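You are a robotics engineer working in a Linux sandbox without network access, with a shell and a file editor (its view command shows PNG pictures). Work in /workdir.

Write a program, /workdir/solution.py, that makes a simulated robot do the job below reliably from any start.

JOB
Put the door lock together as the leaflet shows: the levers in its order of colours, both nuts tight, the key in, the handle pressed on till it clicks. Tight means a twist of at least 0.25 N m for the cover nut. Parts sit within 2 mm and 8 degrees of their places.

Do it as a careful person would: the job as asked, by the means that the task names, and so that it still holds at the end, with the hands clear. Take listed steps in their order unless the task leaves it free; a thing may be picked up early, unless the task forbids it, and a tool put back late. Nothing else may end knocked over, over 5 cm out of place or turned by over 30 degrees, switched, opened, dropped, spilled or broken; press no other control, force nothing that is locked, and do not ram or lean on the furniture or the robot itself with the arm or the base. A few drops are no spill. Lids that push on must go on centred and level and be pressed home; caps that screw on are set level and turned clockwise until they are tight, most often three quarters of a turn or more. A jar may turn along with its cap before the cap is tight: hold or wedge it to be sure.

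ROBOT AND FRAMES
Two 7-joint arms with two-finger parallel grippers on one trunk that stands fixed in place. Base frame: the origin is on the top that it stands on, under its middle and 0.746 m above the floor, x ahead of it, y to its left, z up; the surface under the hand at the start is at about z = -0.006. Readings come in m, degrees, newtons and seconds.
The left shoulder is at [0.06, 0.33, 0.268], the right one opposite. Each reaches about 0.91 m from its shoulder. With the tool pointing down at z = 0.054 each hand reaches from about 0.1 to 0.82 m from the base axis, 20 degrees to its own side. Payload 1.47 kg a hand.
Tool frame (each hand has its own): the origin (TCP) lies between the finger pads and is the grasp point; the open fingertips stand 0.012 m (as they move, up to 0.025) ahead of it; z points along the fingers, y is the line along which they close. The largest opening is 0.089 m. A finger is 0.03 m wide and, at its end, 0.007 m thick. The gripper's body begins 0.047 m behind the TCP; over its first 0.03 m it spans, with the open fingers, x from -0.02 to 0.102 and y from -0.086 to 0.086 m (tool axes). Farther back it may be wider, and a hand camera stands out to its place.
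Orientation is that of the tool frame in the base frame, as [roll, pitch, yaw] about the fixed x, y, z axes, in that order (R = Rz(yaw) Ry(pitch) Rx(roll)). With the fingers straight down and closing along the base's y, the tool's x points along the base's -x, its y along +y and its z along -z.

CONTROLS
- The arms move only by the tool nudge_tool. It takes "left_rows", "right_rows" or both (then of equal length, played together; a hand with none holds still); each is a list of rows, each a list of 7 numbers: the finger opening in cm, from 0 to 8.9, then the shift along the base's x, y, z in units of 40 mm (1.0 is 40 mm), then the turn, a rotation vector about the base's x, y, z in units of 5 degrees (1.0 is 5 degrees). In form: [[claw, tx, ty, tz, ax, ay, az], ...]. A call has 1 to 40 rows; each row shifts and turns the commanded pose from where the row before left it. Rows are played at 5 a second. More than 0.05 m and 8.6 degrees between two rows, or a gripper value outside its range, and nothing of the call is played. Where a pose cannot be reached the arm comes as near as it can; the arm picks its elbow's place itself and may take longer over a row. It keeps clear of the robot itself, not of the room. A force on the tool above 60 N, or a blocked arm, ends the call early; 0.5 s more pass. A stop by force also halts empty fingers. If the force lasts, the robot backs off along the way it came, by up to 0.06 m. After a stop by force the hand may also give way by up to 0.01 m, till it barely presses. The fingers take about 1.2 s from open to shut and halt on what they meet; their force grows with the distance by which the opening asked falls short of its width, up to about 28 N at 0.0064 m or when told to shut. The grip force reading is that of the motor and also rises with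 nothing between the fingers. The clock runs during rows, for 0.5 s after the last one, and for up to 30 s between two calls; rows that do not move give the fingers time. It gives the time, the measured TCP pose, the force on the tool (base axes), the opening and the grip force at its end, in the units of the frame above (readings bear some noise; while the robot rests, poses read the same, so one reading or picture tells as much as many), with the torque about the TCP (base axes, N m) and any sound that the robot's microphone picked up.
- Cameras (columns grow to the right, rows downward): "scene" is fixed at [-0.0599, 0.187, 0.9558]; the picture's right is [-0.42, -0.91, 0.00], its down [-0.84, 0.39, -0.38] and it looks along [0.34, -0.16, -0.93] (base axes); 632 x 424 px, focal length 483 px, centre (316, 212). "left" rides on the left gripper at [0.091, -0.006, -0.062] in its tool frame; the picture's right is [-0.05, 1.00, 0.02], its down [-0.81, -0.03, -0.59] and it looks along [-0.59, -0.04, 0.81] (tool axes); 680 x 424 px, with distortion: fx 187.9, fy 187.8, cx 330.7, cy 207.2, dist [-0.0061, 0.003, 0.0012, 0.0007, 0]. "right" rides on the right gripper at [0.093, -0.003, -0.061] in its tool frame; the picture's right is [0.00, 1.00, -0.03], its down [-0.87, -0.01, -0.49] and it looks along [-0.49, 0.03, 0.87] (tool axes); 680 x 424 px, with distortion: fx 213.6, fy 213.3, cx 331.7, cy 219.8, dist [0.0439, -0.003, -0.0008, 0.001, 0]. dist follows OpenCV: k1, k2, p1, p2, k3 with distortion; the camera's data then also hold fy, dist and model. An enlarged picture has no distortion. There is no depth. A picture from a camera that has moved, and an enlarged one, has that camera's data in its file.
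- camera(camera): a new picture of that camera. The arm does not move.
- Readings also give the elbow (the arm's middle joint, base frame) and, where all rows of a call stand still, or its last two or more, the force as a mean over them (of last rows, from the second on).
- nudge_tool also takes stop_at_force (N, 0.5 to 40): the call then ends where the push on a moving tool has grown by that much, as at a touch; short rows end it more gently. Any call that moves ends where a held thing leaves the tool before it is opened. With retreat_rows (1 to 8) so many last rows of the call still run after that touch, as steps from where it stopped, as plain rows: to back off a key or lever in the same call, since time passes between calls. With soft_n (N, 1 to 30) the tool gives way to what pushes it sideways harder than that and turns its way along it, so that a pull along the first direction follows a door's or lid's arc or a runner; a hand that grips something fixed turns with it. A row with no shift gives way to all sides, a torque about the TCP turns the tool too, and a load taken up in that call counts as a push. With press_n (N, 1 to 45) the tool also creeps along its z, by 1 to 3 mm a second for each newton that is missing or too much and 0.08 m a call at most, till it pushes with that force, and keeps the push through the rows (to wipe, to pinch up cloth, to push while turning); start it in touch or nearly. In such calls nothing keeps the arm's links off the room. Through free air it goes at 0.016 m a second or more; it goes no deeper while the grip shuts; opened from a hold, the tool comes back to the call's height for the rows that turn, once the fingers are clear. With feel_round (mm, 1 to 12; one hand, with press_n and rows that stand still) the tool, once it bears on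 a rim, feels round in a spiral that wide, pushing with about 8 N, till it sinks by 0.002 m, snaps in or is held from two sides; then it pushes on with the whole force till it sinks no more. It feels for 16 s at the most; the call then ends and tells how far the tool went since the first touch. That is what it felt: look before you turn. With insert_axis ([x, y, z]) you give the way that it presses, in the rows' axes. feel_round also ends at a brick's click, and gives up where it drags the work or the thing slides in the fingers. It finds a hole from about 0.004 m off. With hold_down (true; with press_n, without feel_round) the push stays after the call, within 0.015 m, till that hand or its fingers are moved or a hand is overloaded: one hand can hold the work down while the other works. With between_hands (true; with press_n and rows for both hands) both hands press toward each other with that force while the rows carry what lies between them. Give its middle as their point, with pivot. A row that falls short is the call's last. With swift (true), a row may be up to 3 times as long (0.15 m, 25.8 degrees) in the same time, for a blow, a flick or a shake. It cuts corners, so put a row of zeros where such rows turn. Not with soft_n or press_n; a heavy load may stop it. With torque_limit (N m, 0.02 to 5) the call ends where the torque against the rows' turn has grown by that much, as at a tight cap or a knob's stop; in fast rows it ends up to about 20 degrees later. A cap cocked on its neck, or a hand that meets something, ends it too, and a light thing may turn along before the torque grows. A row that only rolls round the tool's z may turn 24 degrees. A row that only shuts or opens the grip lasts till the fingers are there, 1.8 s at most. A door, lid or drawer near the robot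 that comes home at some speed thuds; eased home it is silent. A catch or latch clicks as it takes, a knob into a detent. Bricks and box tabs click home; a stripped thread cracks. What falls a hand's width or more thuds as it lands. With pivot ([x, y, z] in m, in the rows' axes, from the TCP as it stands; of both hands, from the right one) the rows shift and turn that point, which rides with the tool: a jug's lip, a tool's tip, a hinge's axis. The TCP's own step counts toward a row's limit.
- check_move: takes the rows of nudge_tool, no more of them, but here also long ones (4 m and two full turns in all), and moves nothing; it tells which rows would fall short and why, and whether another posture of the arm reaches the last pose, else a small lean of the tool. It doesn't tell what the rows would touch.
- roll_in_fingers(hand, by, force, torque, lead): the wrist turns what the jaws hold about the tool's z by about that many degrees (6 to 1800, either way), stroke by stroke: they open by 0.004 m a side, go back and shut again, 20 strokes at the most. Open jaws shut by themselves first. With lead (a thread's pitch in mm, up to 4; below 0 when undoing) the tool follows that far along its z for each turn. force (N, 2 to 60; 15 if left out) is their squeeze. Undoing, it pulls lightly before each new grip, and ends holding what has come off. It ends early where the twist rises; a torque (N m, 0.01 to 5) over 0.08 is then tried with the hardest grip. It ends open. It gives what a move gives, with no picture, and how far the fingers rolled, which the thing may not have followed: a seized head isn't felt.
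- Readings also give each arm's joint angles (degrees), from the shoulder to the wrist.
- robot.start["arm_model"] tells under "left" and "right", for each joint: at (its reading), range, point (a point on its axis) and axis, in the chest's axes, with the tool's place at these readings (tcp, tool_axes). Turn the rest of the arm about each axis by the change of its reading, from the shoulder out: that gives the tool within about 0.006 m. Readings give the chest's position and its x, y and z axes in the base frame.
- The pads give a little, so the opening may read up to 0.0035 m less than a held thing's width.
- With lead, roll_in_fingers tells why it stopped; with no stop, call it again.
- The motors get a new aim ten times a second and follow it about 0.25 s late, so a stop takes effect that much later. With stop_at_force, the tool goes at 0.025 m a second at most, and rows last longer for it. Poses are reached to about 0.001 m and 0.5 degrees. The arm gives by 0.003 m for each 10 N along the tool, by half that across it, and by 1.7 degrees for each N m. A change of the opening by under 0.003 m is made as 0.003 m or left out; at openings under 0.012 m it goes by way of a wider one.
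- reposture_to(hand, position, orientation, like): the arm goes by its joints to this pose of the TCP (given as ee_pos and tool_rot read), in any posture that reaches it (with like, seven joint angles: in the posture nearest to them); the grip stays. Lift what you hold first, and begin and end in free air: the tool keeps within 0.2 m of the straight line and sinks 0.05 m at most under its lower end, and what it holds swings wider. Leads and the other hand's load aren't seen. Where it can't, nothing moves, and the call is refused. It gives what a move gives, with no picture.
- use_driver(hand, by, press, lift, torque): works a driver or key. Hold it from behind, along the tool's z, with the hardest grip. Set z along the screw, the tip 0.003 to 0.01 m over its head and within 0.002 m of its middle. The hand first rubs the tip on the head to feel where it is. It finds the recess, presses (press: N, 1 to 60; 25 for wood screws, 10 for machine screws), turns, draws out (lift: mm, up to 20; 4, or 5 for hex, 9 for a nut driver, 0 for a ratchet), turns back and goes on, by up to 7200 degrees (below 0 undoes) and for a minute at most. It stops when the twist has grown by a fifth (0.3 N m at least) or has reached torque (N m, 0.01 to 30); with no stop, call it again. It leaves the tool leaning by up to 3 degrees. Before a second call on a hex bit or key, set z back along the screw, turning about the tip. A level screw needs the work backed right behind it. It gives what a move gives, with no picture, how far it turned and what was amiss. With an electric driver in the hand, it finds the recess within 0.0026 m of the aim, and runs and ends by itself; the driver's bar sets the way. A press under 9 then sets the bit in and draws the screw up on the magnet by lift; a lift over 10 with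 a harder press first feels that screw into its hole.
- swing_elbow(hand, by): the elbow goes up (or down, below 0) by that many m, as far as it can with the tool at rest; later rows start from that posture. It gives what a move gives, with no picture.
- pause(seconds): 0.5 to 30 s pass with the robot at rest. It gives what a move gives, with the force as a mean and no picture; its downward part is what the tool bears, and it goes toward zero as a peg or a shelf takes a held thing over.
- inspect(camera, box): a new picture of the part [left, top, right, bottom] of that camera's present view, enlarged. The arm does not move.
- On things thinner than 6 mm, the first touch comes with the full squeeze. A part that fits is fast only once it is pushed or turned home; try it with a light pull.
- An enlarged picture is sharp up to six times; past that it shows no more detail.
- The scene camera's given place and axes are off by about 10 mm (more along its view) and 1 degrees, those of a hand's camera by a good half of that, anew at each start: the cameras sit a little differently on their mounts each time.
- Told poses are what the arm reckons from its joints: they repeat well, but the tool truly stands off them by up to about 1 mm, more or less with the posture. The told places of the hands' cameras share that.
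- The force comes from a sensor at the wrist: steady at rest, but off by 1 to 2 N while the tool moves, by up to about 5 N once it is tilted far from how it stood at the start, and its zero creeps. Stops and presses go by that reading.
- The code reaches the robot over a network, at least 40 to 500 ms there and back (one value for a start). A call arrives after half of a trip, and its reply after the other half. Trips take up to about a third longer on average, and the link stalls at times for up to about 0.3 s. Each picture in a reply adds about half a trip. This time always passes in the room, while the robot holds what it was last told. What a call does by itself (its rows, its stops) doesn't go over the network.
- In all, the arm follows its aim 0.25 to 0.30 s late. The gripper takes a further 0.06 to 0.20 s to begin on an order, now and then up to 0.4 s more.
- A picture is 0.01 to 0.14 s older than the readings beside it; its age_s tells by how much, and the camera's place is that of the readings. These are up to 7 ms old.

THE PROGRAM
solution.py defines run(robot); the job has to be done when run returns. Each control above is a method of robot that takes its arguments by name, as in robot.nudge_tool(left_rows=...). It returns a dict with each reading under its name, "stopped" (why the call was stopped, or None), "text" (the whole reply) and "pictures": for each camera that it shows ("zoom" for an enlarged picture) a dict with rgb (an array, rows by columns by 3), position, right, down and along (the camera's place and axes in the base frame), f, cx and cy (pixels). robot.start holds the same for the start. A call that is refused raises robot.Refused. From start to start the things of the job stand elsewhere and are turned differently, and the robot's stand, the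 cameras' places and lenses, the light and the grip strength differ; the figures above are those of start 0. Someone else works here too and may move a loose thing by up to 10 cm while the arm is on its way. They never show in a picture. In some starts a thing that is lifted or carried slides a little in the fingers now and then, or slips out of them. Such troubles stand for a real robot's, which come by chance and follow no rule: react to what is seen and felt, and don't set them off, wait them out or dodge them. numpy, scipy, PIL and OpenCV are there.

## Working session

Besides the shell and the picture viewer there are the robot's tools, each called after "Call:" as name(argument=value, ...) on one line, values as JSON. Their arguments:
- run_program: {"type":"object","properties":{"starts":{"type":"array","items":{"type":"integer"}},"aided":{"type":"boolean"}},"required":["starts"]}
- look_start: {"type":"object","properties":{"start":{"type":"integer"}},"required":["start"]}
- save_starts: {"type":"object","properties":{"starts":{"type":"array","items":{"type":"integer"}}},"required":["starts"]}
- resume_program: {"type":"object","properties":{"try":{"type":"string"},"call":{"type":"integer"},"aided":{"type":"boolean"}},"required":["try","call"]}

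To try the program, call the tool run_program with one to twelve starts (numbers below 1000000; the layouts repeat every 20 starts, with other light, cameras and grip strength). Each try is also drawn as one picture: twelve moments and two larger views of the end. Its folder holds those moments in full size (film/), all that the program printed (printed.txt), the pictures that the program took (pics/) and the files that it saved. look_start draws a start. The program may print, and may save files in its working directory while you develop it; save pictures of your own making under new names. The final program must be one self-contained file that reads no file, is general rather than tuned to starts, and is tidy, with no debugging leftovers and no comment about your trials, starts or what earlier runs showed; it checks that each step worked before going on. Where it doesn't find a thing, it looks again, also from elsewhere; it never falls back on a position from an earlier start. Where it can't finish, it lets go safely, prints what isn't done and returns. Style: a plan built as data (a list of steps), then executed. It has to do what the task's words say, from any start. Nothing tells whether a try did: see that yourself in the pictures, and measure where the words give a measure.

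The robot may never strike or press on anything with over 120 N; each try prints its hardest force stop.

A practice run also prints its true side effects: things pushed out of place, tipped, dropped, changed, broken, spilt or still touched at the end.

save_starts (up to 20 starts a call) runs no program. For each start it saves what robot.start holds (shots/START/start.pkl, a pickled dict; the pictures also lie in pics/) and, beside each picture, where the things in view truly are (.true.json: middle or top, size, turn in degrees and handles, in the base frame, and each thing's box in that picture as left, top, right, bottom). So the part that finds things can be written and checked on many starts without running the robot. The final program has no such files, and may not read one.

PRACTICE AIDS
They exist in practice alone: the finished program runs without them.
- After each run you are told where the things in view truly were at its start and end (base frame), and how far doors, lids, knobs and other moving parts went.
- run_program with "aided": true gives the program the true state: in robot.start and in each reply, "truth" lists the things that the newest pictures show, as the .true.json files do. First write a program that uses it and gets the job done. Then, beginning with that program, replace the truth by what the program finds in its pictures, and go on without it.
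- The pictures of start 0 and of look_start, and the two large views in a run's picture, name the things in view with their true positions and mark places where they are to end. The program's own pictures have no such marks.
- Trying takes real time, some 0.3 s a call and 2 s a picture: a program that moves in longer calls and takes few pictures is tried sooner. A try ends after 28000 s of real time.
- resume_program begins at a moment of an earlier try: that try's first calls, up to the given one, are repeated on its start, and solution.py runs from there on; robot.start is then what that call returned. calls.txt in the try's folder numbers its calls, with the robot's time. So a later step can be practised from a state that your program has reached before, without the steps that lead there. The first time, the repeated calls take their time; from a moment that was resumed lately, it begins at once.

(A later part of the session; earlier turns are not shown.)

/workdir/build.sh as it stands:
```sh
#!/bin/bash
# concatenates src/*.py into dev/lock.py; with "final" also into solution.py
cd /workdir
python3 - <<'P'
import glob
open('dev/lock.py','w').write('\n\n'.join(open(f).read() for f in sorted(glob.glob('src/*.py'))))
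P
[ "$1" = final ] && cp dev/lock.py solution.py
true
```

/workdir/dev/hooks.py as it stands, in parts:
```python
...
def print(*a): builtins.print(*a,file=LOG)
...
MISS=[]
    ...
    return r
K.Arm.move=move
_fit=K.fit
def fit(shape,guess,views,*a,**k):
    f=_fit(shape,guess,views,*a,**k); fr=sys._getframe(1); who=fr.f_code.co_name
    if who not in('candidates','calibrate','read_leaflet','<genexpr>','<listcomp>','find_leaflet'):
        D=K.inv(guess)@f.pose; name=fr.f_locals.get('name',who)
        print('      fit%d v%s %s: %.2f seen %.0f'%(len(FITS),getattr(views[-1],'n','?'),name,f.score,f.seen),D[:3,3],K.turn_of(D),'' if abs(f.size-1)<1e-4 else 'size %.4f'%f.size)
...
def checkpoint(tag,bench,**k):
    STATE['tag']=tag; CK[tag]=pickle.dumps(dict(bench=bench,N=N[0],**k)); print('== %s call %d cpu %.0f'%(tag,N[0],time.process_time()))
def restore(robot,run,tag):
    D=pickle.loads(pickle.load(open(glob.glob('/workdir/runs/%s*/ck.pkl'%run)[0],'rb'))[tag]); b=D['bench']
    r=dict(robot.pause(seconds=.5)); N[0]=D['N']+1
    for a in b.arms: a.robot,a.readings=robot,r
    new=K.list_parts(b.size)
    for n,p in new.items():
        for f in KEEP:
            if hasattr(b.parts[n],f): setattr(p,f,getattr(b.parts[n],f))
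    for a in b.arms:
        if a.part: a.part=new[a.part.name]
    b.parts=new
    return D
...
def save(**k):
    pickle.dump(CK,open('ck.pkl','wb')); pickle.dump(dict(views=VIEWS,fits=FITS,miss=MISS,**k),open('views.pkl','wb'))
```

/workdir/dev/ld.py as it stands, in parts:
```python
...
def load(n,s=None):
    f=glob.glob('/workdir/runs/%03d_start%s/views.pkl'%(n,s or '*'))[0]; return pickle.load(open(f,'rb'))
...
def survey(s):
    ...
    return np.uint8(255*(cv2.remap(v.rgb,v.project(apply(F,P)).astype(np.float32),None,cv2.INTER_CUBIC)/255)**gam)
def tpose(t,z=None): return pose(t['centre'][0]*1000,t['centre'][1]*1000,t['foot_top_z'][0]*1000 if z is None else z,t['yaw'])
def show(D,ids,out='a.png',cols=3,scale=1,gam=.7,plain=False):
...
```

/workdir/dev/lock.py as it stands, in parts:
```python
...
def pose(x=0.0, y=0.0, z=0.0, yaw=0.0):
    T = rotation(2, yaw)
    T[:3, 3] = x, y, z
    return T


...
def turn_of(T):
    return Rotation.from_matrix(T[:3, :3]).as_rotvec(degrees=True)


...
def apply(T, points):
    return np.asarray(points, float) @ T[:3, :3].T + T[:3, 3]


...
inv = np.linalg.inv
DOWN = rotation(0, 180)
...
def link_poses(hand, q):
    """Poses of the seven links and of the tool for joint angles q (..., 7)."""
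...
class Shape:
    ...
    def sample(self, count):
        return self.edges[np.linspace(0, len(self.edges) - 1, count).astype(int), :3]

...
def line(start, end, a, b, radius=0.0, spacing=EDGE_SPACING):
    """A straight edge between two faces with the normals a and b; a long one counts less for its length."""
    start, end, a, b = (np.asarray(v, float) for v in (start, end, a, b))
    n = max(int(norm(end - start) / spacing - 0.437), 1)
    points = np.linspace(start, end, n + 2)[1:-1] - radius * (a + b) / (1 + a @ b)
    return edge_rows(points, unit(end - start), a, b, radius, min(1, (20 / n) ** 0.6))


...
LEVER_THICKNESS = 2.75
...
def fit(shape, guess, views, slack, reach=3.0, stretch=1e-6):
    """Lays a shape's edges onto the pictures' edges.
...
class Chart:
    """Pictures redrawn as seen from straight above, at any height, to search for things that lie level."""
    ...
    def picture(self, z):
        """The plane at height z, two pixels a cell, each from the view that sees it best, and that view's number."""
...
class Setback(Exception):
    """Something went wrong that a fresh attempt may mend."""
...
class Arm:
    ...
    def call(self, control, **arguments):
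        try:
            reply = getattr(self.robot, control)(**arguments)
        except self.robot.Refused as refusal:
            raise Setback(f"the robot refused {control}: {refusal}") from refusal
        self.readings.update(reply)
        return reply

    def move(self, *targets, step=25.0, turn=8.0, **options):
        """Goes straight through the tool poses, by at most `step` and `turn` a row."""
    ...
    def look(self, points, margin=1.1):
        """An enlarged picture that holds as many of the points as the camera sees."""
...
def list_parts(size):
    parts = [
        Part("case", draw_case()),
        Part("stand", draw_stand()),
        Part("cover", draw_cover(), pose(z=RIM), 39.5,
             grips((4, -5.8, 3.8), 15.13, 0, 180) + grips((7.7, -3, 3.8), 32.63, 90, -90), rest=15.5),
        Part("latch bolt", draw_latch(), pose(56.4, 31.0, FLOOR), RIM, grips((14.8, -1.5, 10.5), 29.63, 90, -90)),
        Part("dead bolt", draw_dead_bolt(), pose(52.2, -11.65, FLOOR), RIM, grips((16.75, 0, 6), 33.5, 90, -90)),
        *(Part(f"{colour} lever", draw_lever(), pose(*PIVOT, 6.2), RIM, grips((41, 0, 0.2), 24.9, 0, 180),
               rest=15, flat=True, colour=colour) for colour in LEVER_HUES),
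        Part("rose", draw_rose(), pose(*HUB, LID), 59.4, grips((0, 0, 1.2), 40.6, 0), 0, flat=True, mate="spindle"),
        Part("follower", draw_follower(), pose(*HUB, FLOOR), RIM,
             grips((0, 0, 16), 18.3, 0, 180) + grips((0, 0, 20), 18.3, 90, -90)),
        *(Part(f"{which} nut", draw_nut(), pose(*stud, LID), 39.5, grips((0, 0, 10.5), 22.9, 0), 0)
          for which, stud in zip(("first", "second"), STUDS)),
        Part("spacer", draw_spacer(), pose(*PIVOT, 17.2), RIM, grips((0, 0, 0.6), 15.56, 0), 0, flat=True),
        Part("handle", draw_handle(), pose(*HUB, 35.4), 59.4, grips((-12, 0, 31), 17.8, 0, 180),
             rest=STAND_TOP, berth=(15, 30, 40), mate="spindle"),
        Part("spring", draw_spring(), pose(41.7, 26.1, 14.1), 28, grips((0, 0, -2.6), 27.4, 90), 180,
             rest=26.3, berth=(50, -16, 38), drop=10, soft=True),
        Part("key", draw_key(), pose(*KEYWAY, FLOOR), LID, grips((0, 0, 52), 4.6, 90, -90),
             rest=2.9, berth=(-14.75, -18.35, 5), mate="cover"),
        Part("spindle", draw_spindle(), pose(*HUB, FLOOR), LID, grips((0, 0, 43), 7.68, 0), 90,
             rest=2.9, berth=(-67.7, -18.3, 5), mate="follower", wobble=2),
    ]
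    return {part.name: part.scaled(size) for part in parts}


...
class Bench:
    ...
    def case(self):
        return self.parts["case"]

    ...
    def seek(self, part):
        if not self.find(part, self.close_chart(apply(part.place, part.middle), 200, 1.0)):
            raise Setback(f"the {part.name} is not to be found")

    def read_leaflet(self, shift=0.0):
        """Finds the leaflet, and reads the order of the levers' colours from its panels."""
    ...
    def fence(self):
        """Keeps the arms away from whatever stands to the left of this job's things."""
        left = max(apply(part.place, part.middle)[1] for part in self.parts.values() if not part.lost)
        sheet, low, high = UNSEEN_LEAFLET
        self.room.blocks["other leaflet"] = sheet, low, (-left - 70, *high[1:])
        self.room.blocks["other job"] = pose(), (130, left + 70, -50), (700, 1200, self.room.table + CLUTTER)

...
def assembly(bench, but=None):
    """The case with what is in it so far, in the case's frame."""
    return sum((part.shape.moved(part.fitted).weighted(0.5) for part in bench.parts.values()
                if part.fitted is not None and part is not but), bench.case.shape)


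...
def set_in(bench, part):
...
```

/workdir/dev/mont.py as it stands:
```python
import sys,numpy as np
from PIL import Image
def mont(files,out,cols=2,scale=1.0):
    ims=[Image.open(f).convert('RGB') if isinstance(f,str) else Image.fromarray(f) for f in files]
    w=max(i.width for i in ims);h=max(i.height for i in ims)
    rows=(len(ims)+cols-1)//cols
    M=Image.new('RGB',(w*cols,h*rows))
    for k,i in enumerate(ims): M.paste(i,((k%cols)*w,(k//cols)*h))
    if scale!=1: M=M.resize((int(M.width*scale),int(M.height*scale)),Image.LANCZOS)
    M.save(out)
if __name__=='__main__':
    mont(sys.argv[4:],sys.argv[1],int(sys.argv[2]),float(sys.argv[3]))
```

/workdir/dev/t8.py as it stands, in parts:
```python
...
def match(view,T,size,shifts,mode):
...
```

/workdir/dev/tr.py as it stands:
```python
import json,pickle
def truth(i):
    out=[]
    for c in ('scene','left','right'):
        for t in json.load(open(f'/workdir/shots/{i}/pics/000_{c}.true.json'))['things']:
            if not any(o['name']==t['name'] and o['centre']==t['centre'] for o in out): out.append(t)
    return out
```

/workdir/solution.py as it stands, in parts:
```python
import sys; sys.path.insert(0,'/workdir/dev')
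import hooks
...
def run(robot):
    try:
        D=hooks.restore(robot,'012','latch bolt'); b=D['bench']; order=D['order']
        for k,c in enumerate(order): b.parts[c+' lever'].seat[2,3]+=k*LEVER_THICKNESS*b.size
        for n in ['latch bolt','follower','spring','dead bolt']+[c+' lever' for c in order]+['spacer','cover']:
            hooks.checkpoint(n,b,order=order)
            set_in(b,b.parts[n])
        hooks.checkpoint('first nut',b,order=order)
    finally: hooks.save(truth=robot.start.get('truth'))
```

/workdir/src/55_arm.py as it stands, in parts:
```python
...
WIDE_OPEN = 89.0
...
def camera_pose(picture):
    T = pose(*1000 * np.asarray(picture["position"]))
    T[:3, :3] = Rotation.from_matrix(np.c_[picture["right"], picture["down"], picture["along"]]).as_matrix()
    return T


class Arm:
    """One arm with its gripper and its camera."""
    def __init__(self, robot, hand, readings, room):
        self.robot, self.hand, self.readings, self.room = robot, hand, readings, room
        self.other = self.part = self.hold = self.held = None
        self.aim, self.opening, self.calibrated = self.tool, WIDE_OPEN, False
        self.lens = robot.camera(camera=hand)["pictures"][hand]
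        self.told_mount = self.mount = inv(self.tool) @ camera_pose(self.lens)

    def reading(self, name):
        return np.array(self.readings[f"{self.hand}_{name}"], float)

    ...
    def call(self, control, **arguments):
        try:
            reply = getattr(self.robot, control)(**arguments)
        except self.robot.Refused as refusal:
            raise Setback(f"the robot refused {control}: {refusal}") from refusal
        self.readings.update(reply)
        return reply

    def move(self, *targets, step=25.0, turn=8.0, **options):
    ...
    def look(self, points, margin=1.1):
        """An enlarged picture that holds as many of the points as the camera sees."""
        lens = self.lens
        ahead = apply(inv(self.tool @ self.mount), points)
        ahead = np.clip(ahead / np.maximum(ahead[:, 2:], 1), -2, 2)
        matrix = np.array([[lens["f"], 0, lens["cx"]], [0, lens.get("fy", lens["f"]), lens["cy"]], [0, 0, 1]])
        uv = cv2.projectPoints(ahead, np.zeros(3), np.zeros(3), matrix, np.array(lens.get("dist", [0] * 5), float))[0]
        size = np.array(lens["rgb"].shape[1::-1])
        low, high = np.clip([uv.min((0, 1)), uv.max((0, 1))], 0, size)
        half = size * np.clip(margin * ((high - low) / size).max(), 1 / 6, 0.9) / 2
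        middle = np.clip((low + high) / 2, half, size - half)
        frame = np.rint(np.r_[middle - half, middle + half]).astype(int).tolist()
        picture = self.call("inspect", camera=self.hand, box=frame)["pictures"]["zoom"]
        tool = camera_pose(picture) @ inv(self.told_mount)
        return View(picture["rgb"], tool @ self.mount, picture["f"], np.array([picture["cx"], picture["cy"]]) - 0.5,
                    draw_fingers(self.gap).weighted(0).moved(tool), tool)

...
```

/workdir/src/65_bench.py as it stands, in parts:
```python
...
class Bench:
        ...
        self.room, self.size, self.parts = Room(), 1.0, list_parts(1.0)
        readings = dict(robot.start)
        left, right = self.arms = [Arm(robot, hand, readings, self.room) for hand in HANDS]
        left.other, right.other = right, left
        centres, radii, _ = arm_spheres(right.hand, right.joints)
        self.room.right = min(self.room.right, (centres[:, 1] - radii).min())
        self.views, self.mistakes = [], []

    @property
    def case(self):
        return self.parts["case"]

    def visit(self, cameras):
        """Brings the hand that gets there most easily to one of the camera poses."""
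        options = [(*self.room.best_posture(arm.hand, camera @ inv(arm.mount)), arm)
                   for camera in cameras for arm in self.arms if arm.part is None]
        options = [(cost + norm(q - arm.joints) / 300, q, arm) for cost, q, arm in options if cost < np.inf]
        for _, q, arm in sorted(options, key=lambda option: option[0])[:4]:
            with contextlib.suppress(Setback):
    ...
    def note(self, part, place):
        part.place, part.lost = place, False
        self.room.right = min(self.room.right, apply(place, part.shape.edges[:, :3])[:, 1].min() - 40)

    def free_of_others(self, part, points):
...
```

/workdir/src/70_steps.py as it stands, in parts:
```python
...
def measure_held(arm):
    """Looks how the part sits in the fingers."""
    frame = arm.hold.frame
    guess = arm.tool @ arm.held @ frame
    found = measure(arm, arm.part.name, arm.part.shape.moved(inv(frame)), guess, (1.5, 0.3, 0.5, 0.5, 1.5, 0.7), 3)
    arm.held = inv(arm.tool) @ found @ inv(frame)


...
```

```bash
cd /workdir && cut -c1-230 runs/013_start31/log.txt
```

```text
== latch bolt call 57 cpu 1
   #58 t100 r repos [ 450.1 -319.   140. ] g88.8 F [ 0.  -0.1 -0.1] [  4.  -8.  -3. 141.  -0.  47.   0.] cl113  
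   #59 t102 r nudge [ 449.6 -319.7  139.9] g40.8 F [ 0.  -0.2  0. ]  
      fit0 v0 latch bolt: 0.83 seen 229 [-0.66 -0.32  0.18] [ 0.02  0.08 -0.36] 
   #61 t104 r nudge [ 448.7 -318.3   58.2] g40.8 F [ 0.2 -0.2  0. ]  
      fit1 v1 latch bolt: 0.78 seen 235 [ 0.39 -0.04 -0.47] [ 0.07 -0.3   0.05] 
   #63 t106 r nudge [ 449.3 -318.7   46.1] g40.8 F [ 0.1 -0.2 -0.1]  
   #64 t107 r nudge [ 449.1 -318.6   35. ] g40.8 F [ 0.  -0.2  0. ] {'stop_at_force': 5} 
   #65 t109 r nudge [ 448.9 -318.6   35.1] g29.1 F [0.  0.  0.3]  
      fit2 v2 latch bolt: 0.76 seen 233 [0.06 0.22 0.11] [-0.19  0.5   0.04] 
   #67 t111 r nudge [ 449.2 -318.4   68.9] g29.1 F [-0.2  0.  -1.7]  
   #68 t113 r nudge [ 448.4 -318.8  135.5] g29.1 F [-0.1 -0.1 -1.5]  
      fit3 v3 latch bolt: 0.77 seen 233 [0.62 0.2  0.08] [-0.03 -0.89  0.08] 
PRINT held [-0.38  0.71  0.14] [ 0.39 -0.22  0.13]
   #70 t115 r repos [ 382.3 -348.6  140.7] g29.1 F [ 0.1  0.  -1.4] [  1. -22.  -4. 154.  -2.  48. -24.] cl135  
      fit4 v4 latch bolt: 0.77 seen 214 [-0.24 -0.07  0.02] [-0.19 -0.06  0.1 ] 
      fit5 v5 case: 0.76 seen 1169 [-1.14  0.29 -0.43] [ 0.12  0.08 -0.34] 
   #73 t117 r nudge [ 381.9 -348.    73.2] g29.1 F [ 0.  -0.2 -1.1]  
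      fit6 v6 latch bolt: 0.74 seen 213 [-0.35 -0.14  0.11] [ 0.06 -0.18  0.15] 
      fit7 v7 case: 0.73 seen 998 [ 0.3  -0.85 -0.34] [ 0.04  0.09 -0.08] 
   #76 t119 r nudge [ 381.8 -349.4   61.1] g29.1 F [-0.4 -0.4 -1.1]  
PRINT depth [ 0.55 -0.18 24.42] [ 0.25 -0.12  0.02]
   #77 t125 r nudge [ 382.2 -349.2   38.2] g29.1 F [-0.3  0.   0.3] {'stop_at_force': 4.0} stopped in row 26 (right hand) TOUCH
PRINT depth [0.59 0.13 1.52] [ 0.05 -0.12 -0.18]
   #78 t127 r nudge [ 381.7 -348.8   38.1] g33.6 F [-0.1 -0.1  0. ]  
   #79 t129 r nudge [ 381.8 -349.5   67.4] g33.6 F [-0.1  0.   0. ]  
   #80 t130 r nudge [ 381.6 -349.3  125.5] g33.6 F [ 0.2 -0.1  0.1]  
      fit8 v8 case: 0.74 seen 1401 [-0.43  0.13  0.24] [ 0.05  0.05 -0.42] 
      fit9 v9 latch bolt: 0.78 seen 181 [-0.17 -0.05  0.23] [ 0.12  0.17 -0.16] 
PRINT FITTED latch bolt [-0.2  -0.15  0.1 ] [ 0.12  0.17 -0.16]
== follower call 82 cpu 1
   #83 t134 r repos [ 219.7 -331.6  578. ] g33.6 F [-0.1 -0.1  0.1] [-38. -35.  19.  80.  -1. 135.   1.] cl135  
   #84 t137 l repos [214.4 344.9 632.3] g88.8 F [ 0.2 -0.3  0. ] [  4. -23.   0.  60.   0. 143.  -0.] cl135  
   #85 t140 l repos [477.8  -6.  145.2] g88.8 F [-0.1 -0.1  0.5] [-30.  18.  -9. 109.   3.  54.  32.] cl61  
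   #86 t141 l nudge [478.   -5.9 145.6] g29.7 F [ 0.  -0.3  0.4]  
      fit10 v10 follower: 0.89 seen 240 [-0.87 -0.11 -0.1 ] [0.02 0.04 1.38] 
   #88 t143 l nudge [477.7  -5.   64.2] g29.7 F [-0.2 -0.3  0.2]  
      fit11 v11 follower: 0.13 seen 232 [-0.36 -0.02  0.14] [0.02 0.01 0.16] 
PRINT the follower is not where it should be
   #90 t145 l nudge [477.4  -5.2  84.4] g29.7 F [ 0.2 -0.3  0. ]  
   #91 t147 l nudge [477.1  -5.1 125.4] g29.7 F [ 0.4 -0.3  0. ]  
   #92 t149 l repos [449.   -1.5 205. ] g29.7 F [0.2 0.  0.5] [-29.  -6.  -9. 144.  24.   7. -37.] cl97  
   #93 t151 l nudge [449.3  -1.8 204.8] g88.8 F [ 0.1 -0.1  0.4]  
   cand follower 0.66(419,63,-70) 0.49(419,63,21) 0.47(419,63,106) 0.42(419,63,-173) 0.38(463,-50,22)
PRINT no hand can bring the follower to its seat
PRINT no hand can bring the follower to its seat
   #98 t158 l repos [297.2 350.9 594. ] g88.8 F [-0.1  0.   0.5] [  4. -20.   0.  70.   0. 130.  -0.] cl135  
   #99 t161 r repos [ 322.  -260.2  140.1] g33.6 F [-0.1 -0.2  0. ] [ 13. -34.   2. 163.   2.  51.  -8.] cl135  
```

```bash
cd /workdir && export OMP_NUM_THREADS=1 && python3 - <<'E'
s=open('src/65_bench.py').read()
s=s.replace('''            raise Setback(f"the {part.name} is not to be found")
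''','''            raise Setback(f"the {part.name} is not to be found")
        self.fence()
''')
open('src/65_bench.py','w').write(s)
E
./build.sh
cat > dev/mk.sh <<'E'
#!/bin/bash
# mk.sh run tag : writes a dev solution.py that resumes from that checkpoint
cd /workdir; ./build.sh
sed "s/@RUN@/$1/; s/@TAG@/$2/" dev/resume.tpl > solution.py
grep "== $2 " runs/$1*/log.txt; ls -d runs/$1*
E
chmod +x dev/mk.sh
cat > dev/resume.tpl <<'E'
import sys; sys.path.insert(0,'/workdir/dev')
import hooks
from lock import *
def run(robot):
    try:
        D=hooks.restore(robot,'@RUN@','@TAG@'); b=D['bench']; order=D['order']
        for k,c in enumerate(order): b.parts[c+' lever'].seat[2,3]+=k*LEVER_THICKNESS*b.size
        L=['latch bolt','follower','spring','dead bolt']+[c+' lever' for c in order]+['spacer','cover']
        for n in L[L.index('@TAG@'):]:
            hooks.checkpoint(n,b,order=order)
            set_in(b,b.parts[n])
        hooks.checkpoint('first nut',b,order=order)
    finally: hooks.save(truth=robot.start.get('truth'))
E
dev/mk.sh 013 follower; sed -n 80,84p runs/013_start31/calls.txt; head -3 runs/013_start31/calls.txt
```

```text
== follower call 82 cpu 1
runs/013_start31
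80 130.3 s nudge_tool
81 130.6 s inspect
82 131.1 s inspect
83 134.3 s reposture_to
84 136.6 s reposture_to
1 0.2 s camera
2 0.7 s camera
3 4.4 s reposture_to
```

Call:
resume_program(try="013_start31", call=82)

```text
start 31: the program crashed; ended at 200 s after 44 calls; force stops 0; side effects: none; picture: runs/014_start31/film.png
truly, at the start (base frame, m): lock case middle [0.33, -0.294, 0.019], turned -68.0 degrees; red lock lever middle [0.312, -0.144, 0.016], turned 126.0 degrees; yellow lock lever middle [0.354, -0.117, 0.016], turned 121.0 degrees; green lock lever middle [0.458, -0.074, 0.016], turned -87.0 degrees; blue lock lever middle [0.408, -0.097, 0.016], turned 124.0 degrees; latch bolt middle [0.448, -0.26, 0.009], turned -88.0 degrees; dead bolt middle [0.531, -0.261, 0.009], turned -72.0 degrees; brass follower middle [0.484, -0.002, 0.012], turned -71.0 degrees; nylon spacer middle [0.294, 0.033, 0.002], turned -82.0 degrees; handle rose middle [0.371, -0.021, 0.003], turned -114.0 degrees; lock cover middle [0.378, -0.527, 0.022], turned 106.0 degrees; square spindle middle [0.476, -0.432, 0.031], turned -174.0 degrees; door key middle [0.485, -0.484, 0.039], turned -79.0 degrees; coil spring middle [0.485, -0.564, 0.026], turned 120.0 degrees; cover nut middle [0.541, -0.009, 0.009], turned 118.0 degrees; cover nut middle [0.258, -0.017, 0.009], turned 62.0 degrees
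truly, at the end (base frame, m): lock case middle [0.33, -0.295, 0.019], turned -68.0 degrees; red lock lever middle [0.312, -0.144, 0.016], turned 126.0 degrees; yellow lock lever middle [0.354, -0.117, 0.016], turned 121.0 degrees; green lock lever middle [0.458, -0.074, 0.016], turned -87.0 degrees; blue lock lever middle [0.408, -0.097, 0.016], turned 124.0 degrees; latch bolt middle [0.362, -0.295, 0.012], turned -68.0 degrees; dead bolt middle [0.531, -0.261, 0.009], turned -72.0 degrees; brass follower middle [0.326, -0.244, 0.015], turned -68.0 degrees; nylon spacer middle [0.294, 0.033, 0.002], turned -82.0 degrees; handle rose middle [0.371, -0.021, 0.003], turned -114.0 degrees; lock cover middle [0.378, -0.527, 0.022], turned 106.0 degrees; square spindle middle [0.476, -0.432, 0.031], turned -174.0 degrees; door key middle [0.485, -0.484, 0.039], turned -79.0 degrees; coil spring middle [0.485, -0.564, 0.026], turned 120.0 degrees; cover nut middle [0.541, -0.009, 0.009], turned 118.0 degrees; cover nut middle [0.258, -0.017, 0.009], turned 62.0 degrees
Traceback (most recent call last):
  File "solution.py", line 11, in run
    set_in(b,b.parts[n])
    ~~~~~~^^^^^^^^^^^^^^
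  File "/workdir/dev/lock.py", line 1410, in set_in
    seat = offer(bench, arm, part)
  File "/workdir/dev/lock.py", line 1373, in offer
    measure_held(arm)
    ~~~~~~~~~~~~^^^^^
  File "/workdir/dev/lock.py", line 1303, in measure_held
    found = measure(arm, arm.part.name, arm.part.shape.moved(inv(frame)), guess, (1.5, 0.3, 0.5, 0.5, 1.5, 0.7), 3)
                         ^^^^^^^^^^^^^
AttributeError: 'NoneType' object has no attribute 'name'
```

```bash
cd /workdir && cut -c1-330 runs/014_start31/log.txt | grep -v -E "(nudge|repos).*\] +$|repos" | tail -n +7
```

```text
      fit3 v7 follower: 0.90 seen 232 [-0.4  -0.24  0.07] [-0.02 -0.06  0.07] 
   #105 t166 l nudge [419.2  63.7  41.4] g29.7 F [0.3 0.  0.1] {'stop_at_force': 5} 
      fit4 v8 follower: 0.80 seen 180 [-0.03  0.1  -0.56] [-0.   -0.06  0.14] 
      fit5 v9 follower: 0.80 seen 185 [-0.3   0.42  0.  ] [ 0.06 -0.3   0.01] 
PRINT held [-0.23  0.54 -0.56] [ 0.06 -0.36  0.14]
      fit6 v10 follower: 0.79 seen 180 [ 0.95 -0.26 -0.05] [ 0.07  0.29 -0.2 ] 
      fit7 v11 case: 0.70 seen 1286 [1.58 0.41 0.63] [-0.01 -0.08  0.29] 
      fit8 v12 follower: 0.78 seen 177 [-0.7  -0.33 -0.2 ] [-0.   -0.05  0.04] 
      fit9 v13 case: 0.71 seen 1084 [-0.42 -0.24  0.26] [-0.02 -0.09  0.01] 
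PRINT depth [ 0.62  0.38 25.08] [0.15 0.13 0.16]
   #118 t185 l nudge [ 319.1 -248.1   44.4] g18.0 F [-0.5  0.9  3.3] {'stop_at_force': 4.0} 
      fit10 v14 case: 0.64 seen 1214 [ 0.77  0.35 -0.1 ] [-0.01 -0.06 -0.03] 
      fit11 v15 follower: 0.82 seen 216 [ 0.29 -0.01  0.04] [-0.    0.02 -0.54] 
PRINT FITTED follower [ 0.21 -0.01  0.04] [-0.    0.02 -0.54]
== spring call 123 cpu 3
PRINT no hand can bring the spring to its seat
PRINT no hand can bring the spring to its seat
PRINT no hand can bring the spring to its seat
```

```bash
cd /workdir/dev && export OMP_NUM_THREADS=1 && cat > t9.py <<'E'
from ld import *
for r,ids in((14,(4,5,6,8)),(13,(2,3,4,6)),(12,(6,7,9,11))):
  D=load(r)
  for i in ids:
    F=D['fits'][i];d=D['views'][F['views'][-1]]
    T=inv(d['tool'])@F['fit'].pose
    fk=link_poses(d['hand'],d['q'][d['hand']])[-1]
    print(d['call'],T[:3,3],turn_of(T@DOWN),d['tool'][:3,3],fk[:3,3]-d['tool'][:3,3],turn_of(fk@inv(d['tool'])))
E
python3 t9.py; grep -E "#(106|109|111|114) " ../runs/014_start31/log.txt;  grep -E "#(65|68|70|73) " ../runs/013_start31/log.txt; cat ../runs/014_start31/pics/*_zoom.json | tail -c 700
```

```text
107 [-0.2  -0.13 25.29] [ 0.01  0.05 -0.2 ] [419.23  63.44  41.28] [0.01 0.38 0.23] [0.09 0.04 0.01]
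110 [-0.42 -0.12 25.57] [ 0.07  0.23 -0.18] [419.2   63.81 142.05] [-0.73  0.08 -0.39] [0.14 0.1  0.  ]
112 [-0.79 -0.14 25.87] [0.12 0.01 0.02] [ 318.51 -247.05  146.81] [-0.87  1.16 -0.47] [ 0.07  0.13 -0.02]
115 [-0.3  -0.2  25.38] [ 0.1   0.1  -0.06] [ 318.92 -247.19   81.42] [-0.55  0.17  0.18] [0.09 0.03 0.01]
66 [ 0.11  0.05 24.21] [-0.21 -0.6  -0.05] [ 448.79 -318.33   34.74] [-0.05 -0.01  0.24] [-0.    0.1   0.01]
69 [ 0.12 -0.01 24.13] [-0.28  0.28 -0.13] [ 448.89 -318.4   135.13] [-0.42 -0.05  0.72] [-0.04  0.12  0.  ]
71 [ 0.32 -0.19 23.84] [-0.45  0.39 -0.24] [ 382.33 -348.44  140.06] [-0.38 -0.44  0.4 ] [-0.03  0.06 -0.04]
74 [ 0.57 -0.27 23.64] [-0.53  0.47 -0.37] [ 381.44 -348.32   72.47] [0.8  0.46 0.9 ] [-0.22 -0.01  0.09]
65 [-0.26 -0.08 24.24] [-0.21  0.37 -0.05] [ 449.34 -318.93   34.93] [-0.17  0.29  0.18] [-0.06  0.14  0.02]
68 [-0.11 -0.03 24.08] [-0.25  0.46 -0.15] [ 449.08 -318.88  134.72] [-0.71 -0.01  0.07] [-0.04  0.19  0.02]
71 [-0.03 -0.03 23.96] [-0.31  0.34 -0.17] [ 382.88 -348.45  139.65] [0.25 0.18 0.92] [-0.04  0.16  0.03]
74 [-0.06 -0.27 24.11] [-0.29  0.46 -0.24] [ 382.03 -348.24   83.05] [-0.3   0.11 -0.07] [-0.2   0.    0.13]
   #106 t168 l nudge [419.2  63.6  41.5] g18.0 F [ 0.3 -0.1  0.3]  
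   #109 t172 l nudge [418.8  63.7 142. ] g18.0 F [-0.1 -0.1 -0.3]  
   #111 t174 l repos [ 317.9 -245.8  146.5] g18.0 F [ 0.1 -0.2 -0.1] [-70.  36.   5.  80.  -3.  64.   5.] cl85  
   #114 t177 l nudge [ 319.1 -246.9   81.8] g18.0 F [ 0.2  0.1 -0.3]  
   #65 t109 r nudge [ 448.9 -318.6   35.1] g29.1 F [0.  0.  0.3]  
   #68 t113 r nudge [ 448.4 -318.8  135.5] g29.1 F [-0.1 -0.1 -1.5]  
   #70 t115 r repos [ 382.3 -348.6  140.7] g29.1 F [ 0.1  0.  -1.4] [  1. -22.  -4. 154.  -2.  48. -24.] cl135  
   #73 t117 r nudge [ 381.9 -348.    73.2] g29.1 F [ 0.  -0.2 -1.1]  
.5901], "along": [-0.1496, 0.571, -0.8071], "f": 1225.6, "cx": 227.1, "cy": 67.9, "age_s": 0.031}{"position": [0.3528, -0.3269, 0.1406], "right": [-0.9611, -0.2756, -0.0168], "down": [-0.232, 0.7732, 0.5901], "along": [-0.1496, 0.5711, -0.8071], "f": 305.5, "cx": 266.4, "cy": 319.0, "age_s": 0.034}{"position": [0.3528, -0.3264, 0.184], "right": [-0.9611, -0.2756, -0.0165], "down": [-0.2321, 0.7741, 0.589], "along": [-0.1496, 0.57, -0.8079], "f": 350.7, "cx": 285.1, "cy": 366.6, "age_s": 0.044}{"position": [0.3528, -0.3265, 0.1838], "right": [-0.9611, -0.2756, -0.0165], "down": [-0.2321, 0.774, 0.5891], "along": [-0.1497, 0.5701, -0.8078], "f": 1210.8, "cx": 257.9, "cy": 435.7, "age_s": 0.03}
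```

```bash
cd /workdir/dev && export OMP_NUM_THREADS=1 && cat > t9.py <<'E'
from ld import *
import re
R=[]
for r in(11,12,13,14):
  D=load(r); ee={}
  for l in open(glob.glob('../runs/%03d*/log.txt'%r)[0]):
    m=re.match(r' +#(\d+) t\d+ \w \w+ \[(.*?)\]',l)
    if m: ee[int(m[1])]=np.array(m[2].split(),float)
  for m in D.get('miss',[]):
    for d in D['views']:
      if d['call']==m[0]+1:
        e=d['tool'][:3,3]-(ee[m[0]]-m[1:4]); nx=[x['tool'][:3,3]-d['tool'][:3,3] for x in D['views'] if x['call']==m[0]+2]
        print(r,m[0],np.array(m[1:4]),e,nx); R.append(np.r_[m[1:4],e,e-m[1:4]])
print(np.mean(R,0),np.std(R,0))
E
python3 t9.py
```

```text
12 26 [-0.4   0.44  0.29] [-0.37  0.19  0.01] []
12 28 [ 0.2  -0.06  0.09] [ 0.03 -0.1  -0.58] []
12 30 [-0.1   0.14  0.29] [-0.3  -0.02 -0.11] []
12 32 [-0.1  -0.06 -0.21] [-0.36 -0.19 -0.56] []
12 60 [ 0.09 -0.2  -0.33] [ 0.07 -0.15 -0.82] []
12 67 [-0.41 -0.19 -0.21] [-0.14  0.03 -0.79] []
12 72 [-0.43  0.03 -0.15] [-0.12  0.13 -0.71] [array([ 0.01, -0.03,  0.11])]
12 78 [-0.6   0.   -0.09] [-0.57  0.28 -0.65] [array([-0.02, -0.01, -0.07])]
12 88 [ 0.38  0.45 -0.24] [ 0.18  0.72 -0.87] []
13 61 [-0.45  0.34 -0.45] [-0.47  0.25 -0.5 ] []
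13 68 [-0.69  0.05 -0.19] [-0.2   0.46 -0.56] []
13 73 [-0.45  0.35 -0.28] [-0.92  0.04 -1.01] [array([0.14, 0.02, 0.19])]
13 80 [-0.6  -0.1  -0.21] [-0.7   0.13 -0.6 ] [array([ 0.09,  0.01, -0.09])]
13 88 [ 0.38  0.25 -0.1 ] [ 0.44 -0.65 -0.52] []
14 89 [-0.13  0.5   0.3 ] [-0.05  0.22 -0.1 ] []
14 102 [ 0.42  0.24 -0.1 ] [ 0.21  0.04 -0.53] []
14 109 [ 0.08 -0.    0.58] [0.48 0.1  0.63] []
14 114 [ 0.48 -0.03  1.17] [ 0.3  -0.32  0.79] [array([-0. ,  0. , -0.2])]
14 121 [ 0.11  0.13 -0.87] [ 0.13  0.26 -0.87] [array([-0.01, -0.09, -0.19])]
[-0.12  0.12 -0.04 -0.12  0.07 -0.44 -0.   -0.05 -0.4 ] [0.37 0.21 0.42 0.37 0.29 0.47 0.24 0.29 0.21]
```

```bash
cd /workdir && cat > solution.py <<'E'
import sys,pickle; sys.path.insert(0,'/workdir/dev')
import hooks
from lock import *
def run(robot):
    D=hooks.restore(robot,'014','spring'); b=D['bench']; arm=b.arms[0]
    rng=np.random.default_rng(0); R=[]
    T0=pose(z=-45)@arm.aim; S=assembly(b); arm.move(T0)
    def see():
        t=arm.readings['time_s'];v=arm.look(apply(b.case.place,S.sample(200)))
        f=fit(S,b.case.place,[v],(2,2,2,1,1,2),3)
        return dict(cam=v.tool,ee=arm.tool,true=b.case.place@inv(f.pose)@v.tool,dt=arm.readings['time_s']-t)
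    for k in range(36):
        T=pose(*rng.normal(size=3)*(6,6,6))@T0 if k%3==0 else pose(*rng.normal(size=2)*.6,-10)@arm.aim if k%3==1 else pose(z=-4)@arm.aim
        arm.move(T,step=1 if k%3==2 else 25); r=dict(aim=T,ee=arm.tool)
        r['a']=see(); arm.call('pause',seconds=.5); r['p']=arm.tool; r['b']=see(); R.append(r)
    print(list(robot.inspect(camera='left',box=[0,0,200,200])))
    pickle.dump(R,open('R.pkl','wb'))
E
```

```text
(no output)
```

Call:
resume_program(try="014_start31", call=123)

```text
start 31: the program ran to its end; ended at 330 s after 147 calls; force stops 0; side effects: none; picture: runs/015_start31/film.png
truly, at the start (base frame, m): lock case middle [0.33, -0.294, 0.019], turned -68.0 degrees; red lock lever middle [0.312, -0.144, 0.016], turned 126.0 degrees; yellow lock lever middle [0.354, -0.117, 0.016], turned 121.0 degrees; green lock lever middle [0.458, -0.074, 0.016], turned -87.0 degrees; blue lock lever middle [0.408, -0.097, 0.016], turned 124.0 degrees; latch bolt middle [0.448, -0.26, 0.009], turned -88.0 degrees; dead bolt middle [0.531, -0.261, 0.009], turned -72.0 degrees; brass follower middle [0.484, -0.002, 0.012], turned -71.0 degrees; nylon spacer middle [0.294, 0.033, 0.002], turned -82.0 degrees; handle rose middle [0.371, -0.021, 0.003], turned -114.0 degrees; lock cover middle [0.378, -0.527, 0.022], turned 106.0 degrees; square spindle middle [0.476, -0.432, 0.031], turned -174.0 degrees; door key middle [0.485, -0.484, 0.039], turned -79.0 degrees; coil spring middle [0.485, -0.564, 0.026], turned 120.0 degrees; cover nut middle [0.541, -0.009, 0.009], turned 118.0 degrees; cover nut middle [0.258, -0.017, 0.009], turned 62.0 degrees
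truly, at the end (base frame, m): lock case middle [0.329, -0.295, 0.019], turned -68.0 degrees; red lock lever middle [0.312, -0.144, 0.016], turned 126.0 degrees; yellow lock lever middle [0.354, -0.117, 0.016], turned 121.0 degrees; green lock lever middle [0.458, -0.074, 0.016], turned -87.0 degrees; blue lock lever middle [0.408, -0.097, 0.016], turned 124.0 degrees; latch bolt middle [0.362, -0.294, 0.012], turned -68.0 degrees; dead bolt middle [0.531, -0.261, 0.009], turned -72.0 degrees; brass follower middle [0.326, -0.243, 0.015], turned -68.0 degrees; nylon spacer middle [0.294, 0.033, 0.002], turned -82.0 degrees; handle rose middle [0.371, -0.021, 0.003], turned -114.0 degrees; lock cover middle [0.378, -0.527, 0.022], turned 106.0 degrees; coil spring middle [0.485, -0.564, 0.026], turned 120.0 degrees; cover nut middle [0.541, -0.009, 0.009], turned 118.0 degrees; cover nut middle [0.258, -0.017, 0.009], turned 62.0 degrees; lever rest middle [0.381, -0.11, 0.007], turned -65.0 degrees; cover rest middle [0.358, -0.53, 0.008], turned -91.0 degrees
```

```bash
cd /workdir/dev && export OMP_NUM_THREADS=1 && cat > t9.py <<'E'
from ld import *
R=pickle.load(open('../runs/015_start31/R.pkl','rb'))
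X=np.array([[ (T-r['aim'])[:3,3] for T in (r['ee'],r['a']['ee'],r['a']['cam'],r['p'],r['b']['cam'],r['a']['true'],r['b']['true'])] for r in R])
for x in X[:18]: print(*x[[0,2,3,4,5,6]])
N='ee a.ee a.cam p b.cam a.true b.true'.split()
for i,n in enumerate(N): print(n,X[:,i].mean(0),X[:,i].std(0),'vs true',(X[:,i]-X[:,6]).std(0))
for k in range(3): print(k,X[k::3,6].mean(0),X[k::3,6].std(0))
print((X[2::3,6]-X[1::3,6]).std(0))
E
python3 t9.py
```

```text
[-0.05  0.12  1.99] [-0.21 -0.59  1.1 ] [-0.25 -0.08  1.59] [-0.31 -0.59  1.  ] [ 0.68 -1.35  1.59] [ 0.69 -1.3   1.53]
[ 0.29 -0.16  1.99] [ 0.01 -0.18  1.51] [-0.01  0.14  1.69] [ 0.01 -0.18  1.6 ] [ 0.7  -1.09  1.66] [ 0.74 -1.12  1.79]
[-0.01  0.14  1.19] [ 0.21 -0.18  0.91] [ 0.09 -0.06  1.39] [ 0.22 -0.19  0.99] [ 0.78 -1.18  1.3 ] [ 0.79 -1.24  1.47]
[0.14 0.   0.95] [0.29 0.37 1.22] [0.44 0.4  1.65] [0.29 0.17 1.13] [ 0.79 -0.78  1.71] [ 0.83 -0.99  1.64]
[ 0.06 -0.44  1.85] [ 0.29 -0.53  1.4 ] [ 0.06 -0.24  1.85] [ 0.29 -0.44  1.48] [ 0.77 -1.52  1.77] [ 0.74 -1.52  1.89]
[ 0.16 -0.34  1.05] [ 0.31 -0.34  1.17] [ 0.06 -0.34  1.25] [ 0.32 -0.44  1.26] [ 0.86 -1.4   1.32] [ 0.86 -1.49  1.5 ]
[-0.15 -0.52  1.38] [ 0.18 -0.63  1.2 ] [-0.05 -0.42  1.48] [ 0.18 -0.54  1.29] [ 0.76 -1.65  1.49] [ 0.75 -1.59  1.56]
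[ 0.38 -0.07  2.48] [0.21 0.21 1.3 ] [0.18 0.43 1.48] [0.21 0.21 1.29] [ 0.97 -0.75  1.67] [ 0.95 -0.72  1.7 ]
[0.28 0.33 0.98] [ 0.61 -0.19  1.19] [0.28 0.23 1.28] [ 0.6  -0.19  1.2 ] [ 1.13 -1.04  1.39] [ 1.13 -1.01  1.36]
[ 0.1  -0.01  1.73] [ 0.36 -0.14  1.31] [0.3  0.09 1.63] [ 0.35 -0.13  1.22] [ 1.09 -1.16  1.5 ] [ 1.   -1.13  1.39]
[0.55 0.17 2.03] [0.36 0.05 1.26] [0.35 0.17 1.83] [ 0.38 -0.07  1.42] [ 1.01 -0.77  1.67] [ 1.   -0.85  1.76]
[-0.15 -0.13  1.43] [ 0.09 -0.35  0.94] [-0.05 -0.13  1.53] [ 0.08 -0.35  0.94] [ 0.64 -1.35  1.43] [ 0.63 -1.38  1.46]
[ 0.18 -0.07  1.22] [-0.1  -0.39  1.34] [ 0.08 -0.07  1.32] [ 0.01 -0.38  1.24] [ 0.48 -1.5   1.53] [ 0.6  -1.54  1.52]
[ 0.07 -0.11  2.22] [-0.1  -0.    1.37] [-0.03  0.09  1.92] [ 0.   -0.01  1.46] [ 0.66 -1.12  1.79] [ 0.72 -1.14  1.87]
[-0.13 -0.01  1.62] [ 0.14 -0.12  1.72] [-0.03 -0.11  1.82] [ 0.14 -0.12  1.73] [ 0.8  -1.34  2.  ] [ 0.76 -1.35  2.  ]
[-0.46  0.09  0.86] [-0.51 -0.29  1.02] [-0.66 -0.21  1.46] [-0.42 -0.21  1.1 ] [ 0.03 -1.47  1.43] [ 0.17 -1.45  1.51]
[-0.08 -0.84  1.96] [-0.05 -1.06  1.88] [-0.08 -0.74  1.96] [-0.05 -1.06  1.88] [ 0.68 -1.96  2.04] [ 0.62 -1.95  2.04]
[-0.38 -0.64  1.56] [-0.06 -1.07  1.47] [-0.28 -0.74  1.86] [-0.05 -1.18  1.55] [ 0.47 -1.93  1.7 ] [ 0.54 -2.02  1.86]
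ee [-0.01 -0.09  1.52] [0.27 0.28 0.4 ] vs true [0.15 0.2  0.33]
a.ee [-0.01 -0.09  1.52] [0.27 0.28 0.4 ] vs true [0.15 0.2  0.33]
a.cam [ 0.06 -0.28  1.26] [0.29 0.32 0.24] vs true [0.12 0.16 0.16]
p [-0.03 -0.09  1.56] [0.26 0.28 0.23] vs true [0.12 0.1  0.12]
b.cam [ 0.07 -0.28  1.29] [0.29 0.31 0.23] vs true [0.13 0.15 0.12]
a.true [ 0.68 -1.31  1.58] [0.27 0.3  0.21] vs true [0.06 0.07 0.09]
b.true [ 0.7  -1.33  1.62] [0.24 0.29 0.21] vs true [0. 0. 0.]
0 [ 0.64 -1.37  1.5 ] [0.21 0.2  0.14]
1 [ 0.74 -1.26  1.73] [0.31 0.33 0.2 ]
2 [ 0.72 -1.34  1.62] [0.16 0.32 0.22]
[0.32 0.34 0.31]
```

```bash
cd /workdir/dev && export OMP_NUM_THREADS=1 && cat > t9.py <<'E'
from ld import *
ims=[]
for s in range(20,40):
    V,T=survey(s)
    c=Chart(V,(0,-1000),(800,700),8); z=T['lock case']['foot_top_z'][0]*1000
    tone,src=c.picture(z); im=np.uint8(255*(np.clip(np.exp(tone)-40,0,255)/255)**.7)
    im=np.ascontiguousarray(im.transpose(1,0,2)[::-1,::-1])
    for y in range(-900,700,100): cv2.line(im,((700-y)//4,190),((700-y)//4,200 ),(255,255,0) if y%500 else (255,0,0),1)
    cv2.putText(im,str(s),(4,20),0,.6,(0,255,255),2); ims.append(im)
mont(ims,'a.png',4,1)
E
python3 t9.py
```

```text
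(no output)
```

View /workdir/dev/a.png

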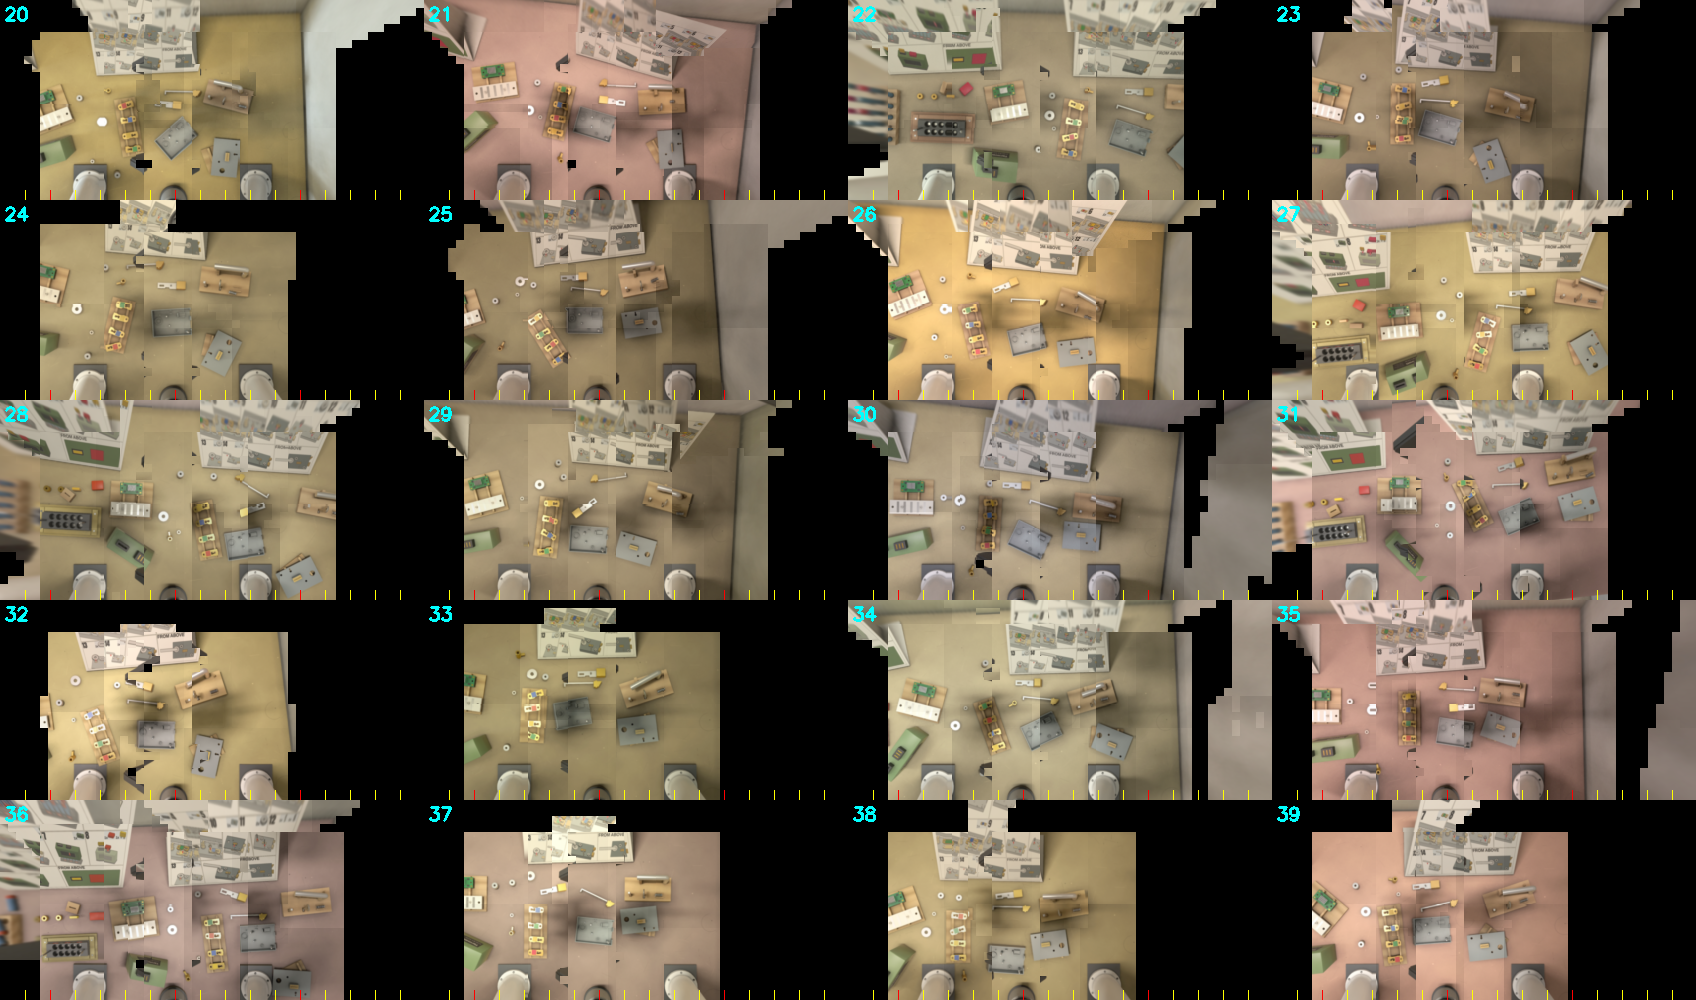

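```bash
cd /workdir && export OMP_NUM_THREADS=1 && python3 - <<'E'
s=open('src/65_bench.py').read()
s=s.replace('''        self.room.right = min(self.room.right, apply(place, part.shape.edges[:, :3])[:, 1].min() - 40)
''','')
s=s.replace('''        self.fence()
        return order''','''        self.fence()
        self.room.right = min(self.room.right, *(apply(part.place, part.shape.edges[:, :3])[:, 1].min() - 130
                                                 for part in self.parts.values() if not part.lost))
        return order''')
open('src/65_bench.py','w').write(s)
s=open('src/70_steps.py').read()
s=s.replace('''    arm.held = inv(arm.tool) @ found @ inv(frame)''','''    arm.held = inv(arm.tool) @ found @ inv(frame)''')
open('src/70_steps.py','w').write(s)
s=open('src/55_arm.py').read()
s=s.replace('''    @property
    def tool(self):
        T = pose(*1000 * self.reading("ee_pos"))''','''    def told_pose(self):
        T = pose(*1000 * self.reading("ee_pos"))''')
s=s.replace("        self.aim, self.opening, self.calibrated = self.tool, WIDE_OPEN, False\n","        self.aim = self.tool = self.told_pose()\n        self.opening, self.calibrated = WIDE_OPEN, False\n")
s=s.replace("        self.readings.update(reply)\n","        self.readings.update(reply)\n        self.tool = self.told_pose()\n")
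s=s.replace("        tool = camera_pose(picture) @ inv(self.told_mount)","        self.tool = tool = camera_pose(picture) @ inv(self.told_mount)")
open('src/55_arm.py','w').write(s)
s=open('dev/hooks.py').read()
s=s.replace("    for a in b.arms: a.robot,a.readings=robot,r\n","    for a in b.arms: a.robot,a.readings=robot,r; a.tool=a.told_pose()\n")
s=s.replace("K.Arm.move=move\n","""K.Arm.move=move
_follow=K.Arm.follow
def follow(self,st):
    _follow(self,st); MISS.append((-N[0],*(self.tool-self.aim)[:3,3],*K.turn_of(self.tool@K.inv(self.aim))))
K.Arm.follow=follow
""")
open('dev/hooks.py','w').write(s)
E
dev/mk.sh 014 spring; sed -i "s/order=D\['order'\]/order=D['order']; b.room.right=-730/" solution.py
cat > dev/lg.sh <<'E'
#!/bin/bash
# short log: without plain moves
cut -c1-${2:-400} /workdir/runs/$1*/log.txt | grep -v -E "(nudge|repos).*\] +$|repos.*cl[0-9]+ +$"
E
chmod +x dev/lg.sh
```

```text
== spring call 123 cpu 3
runs/014_start31
```

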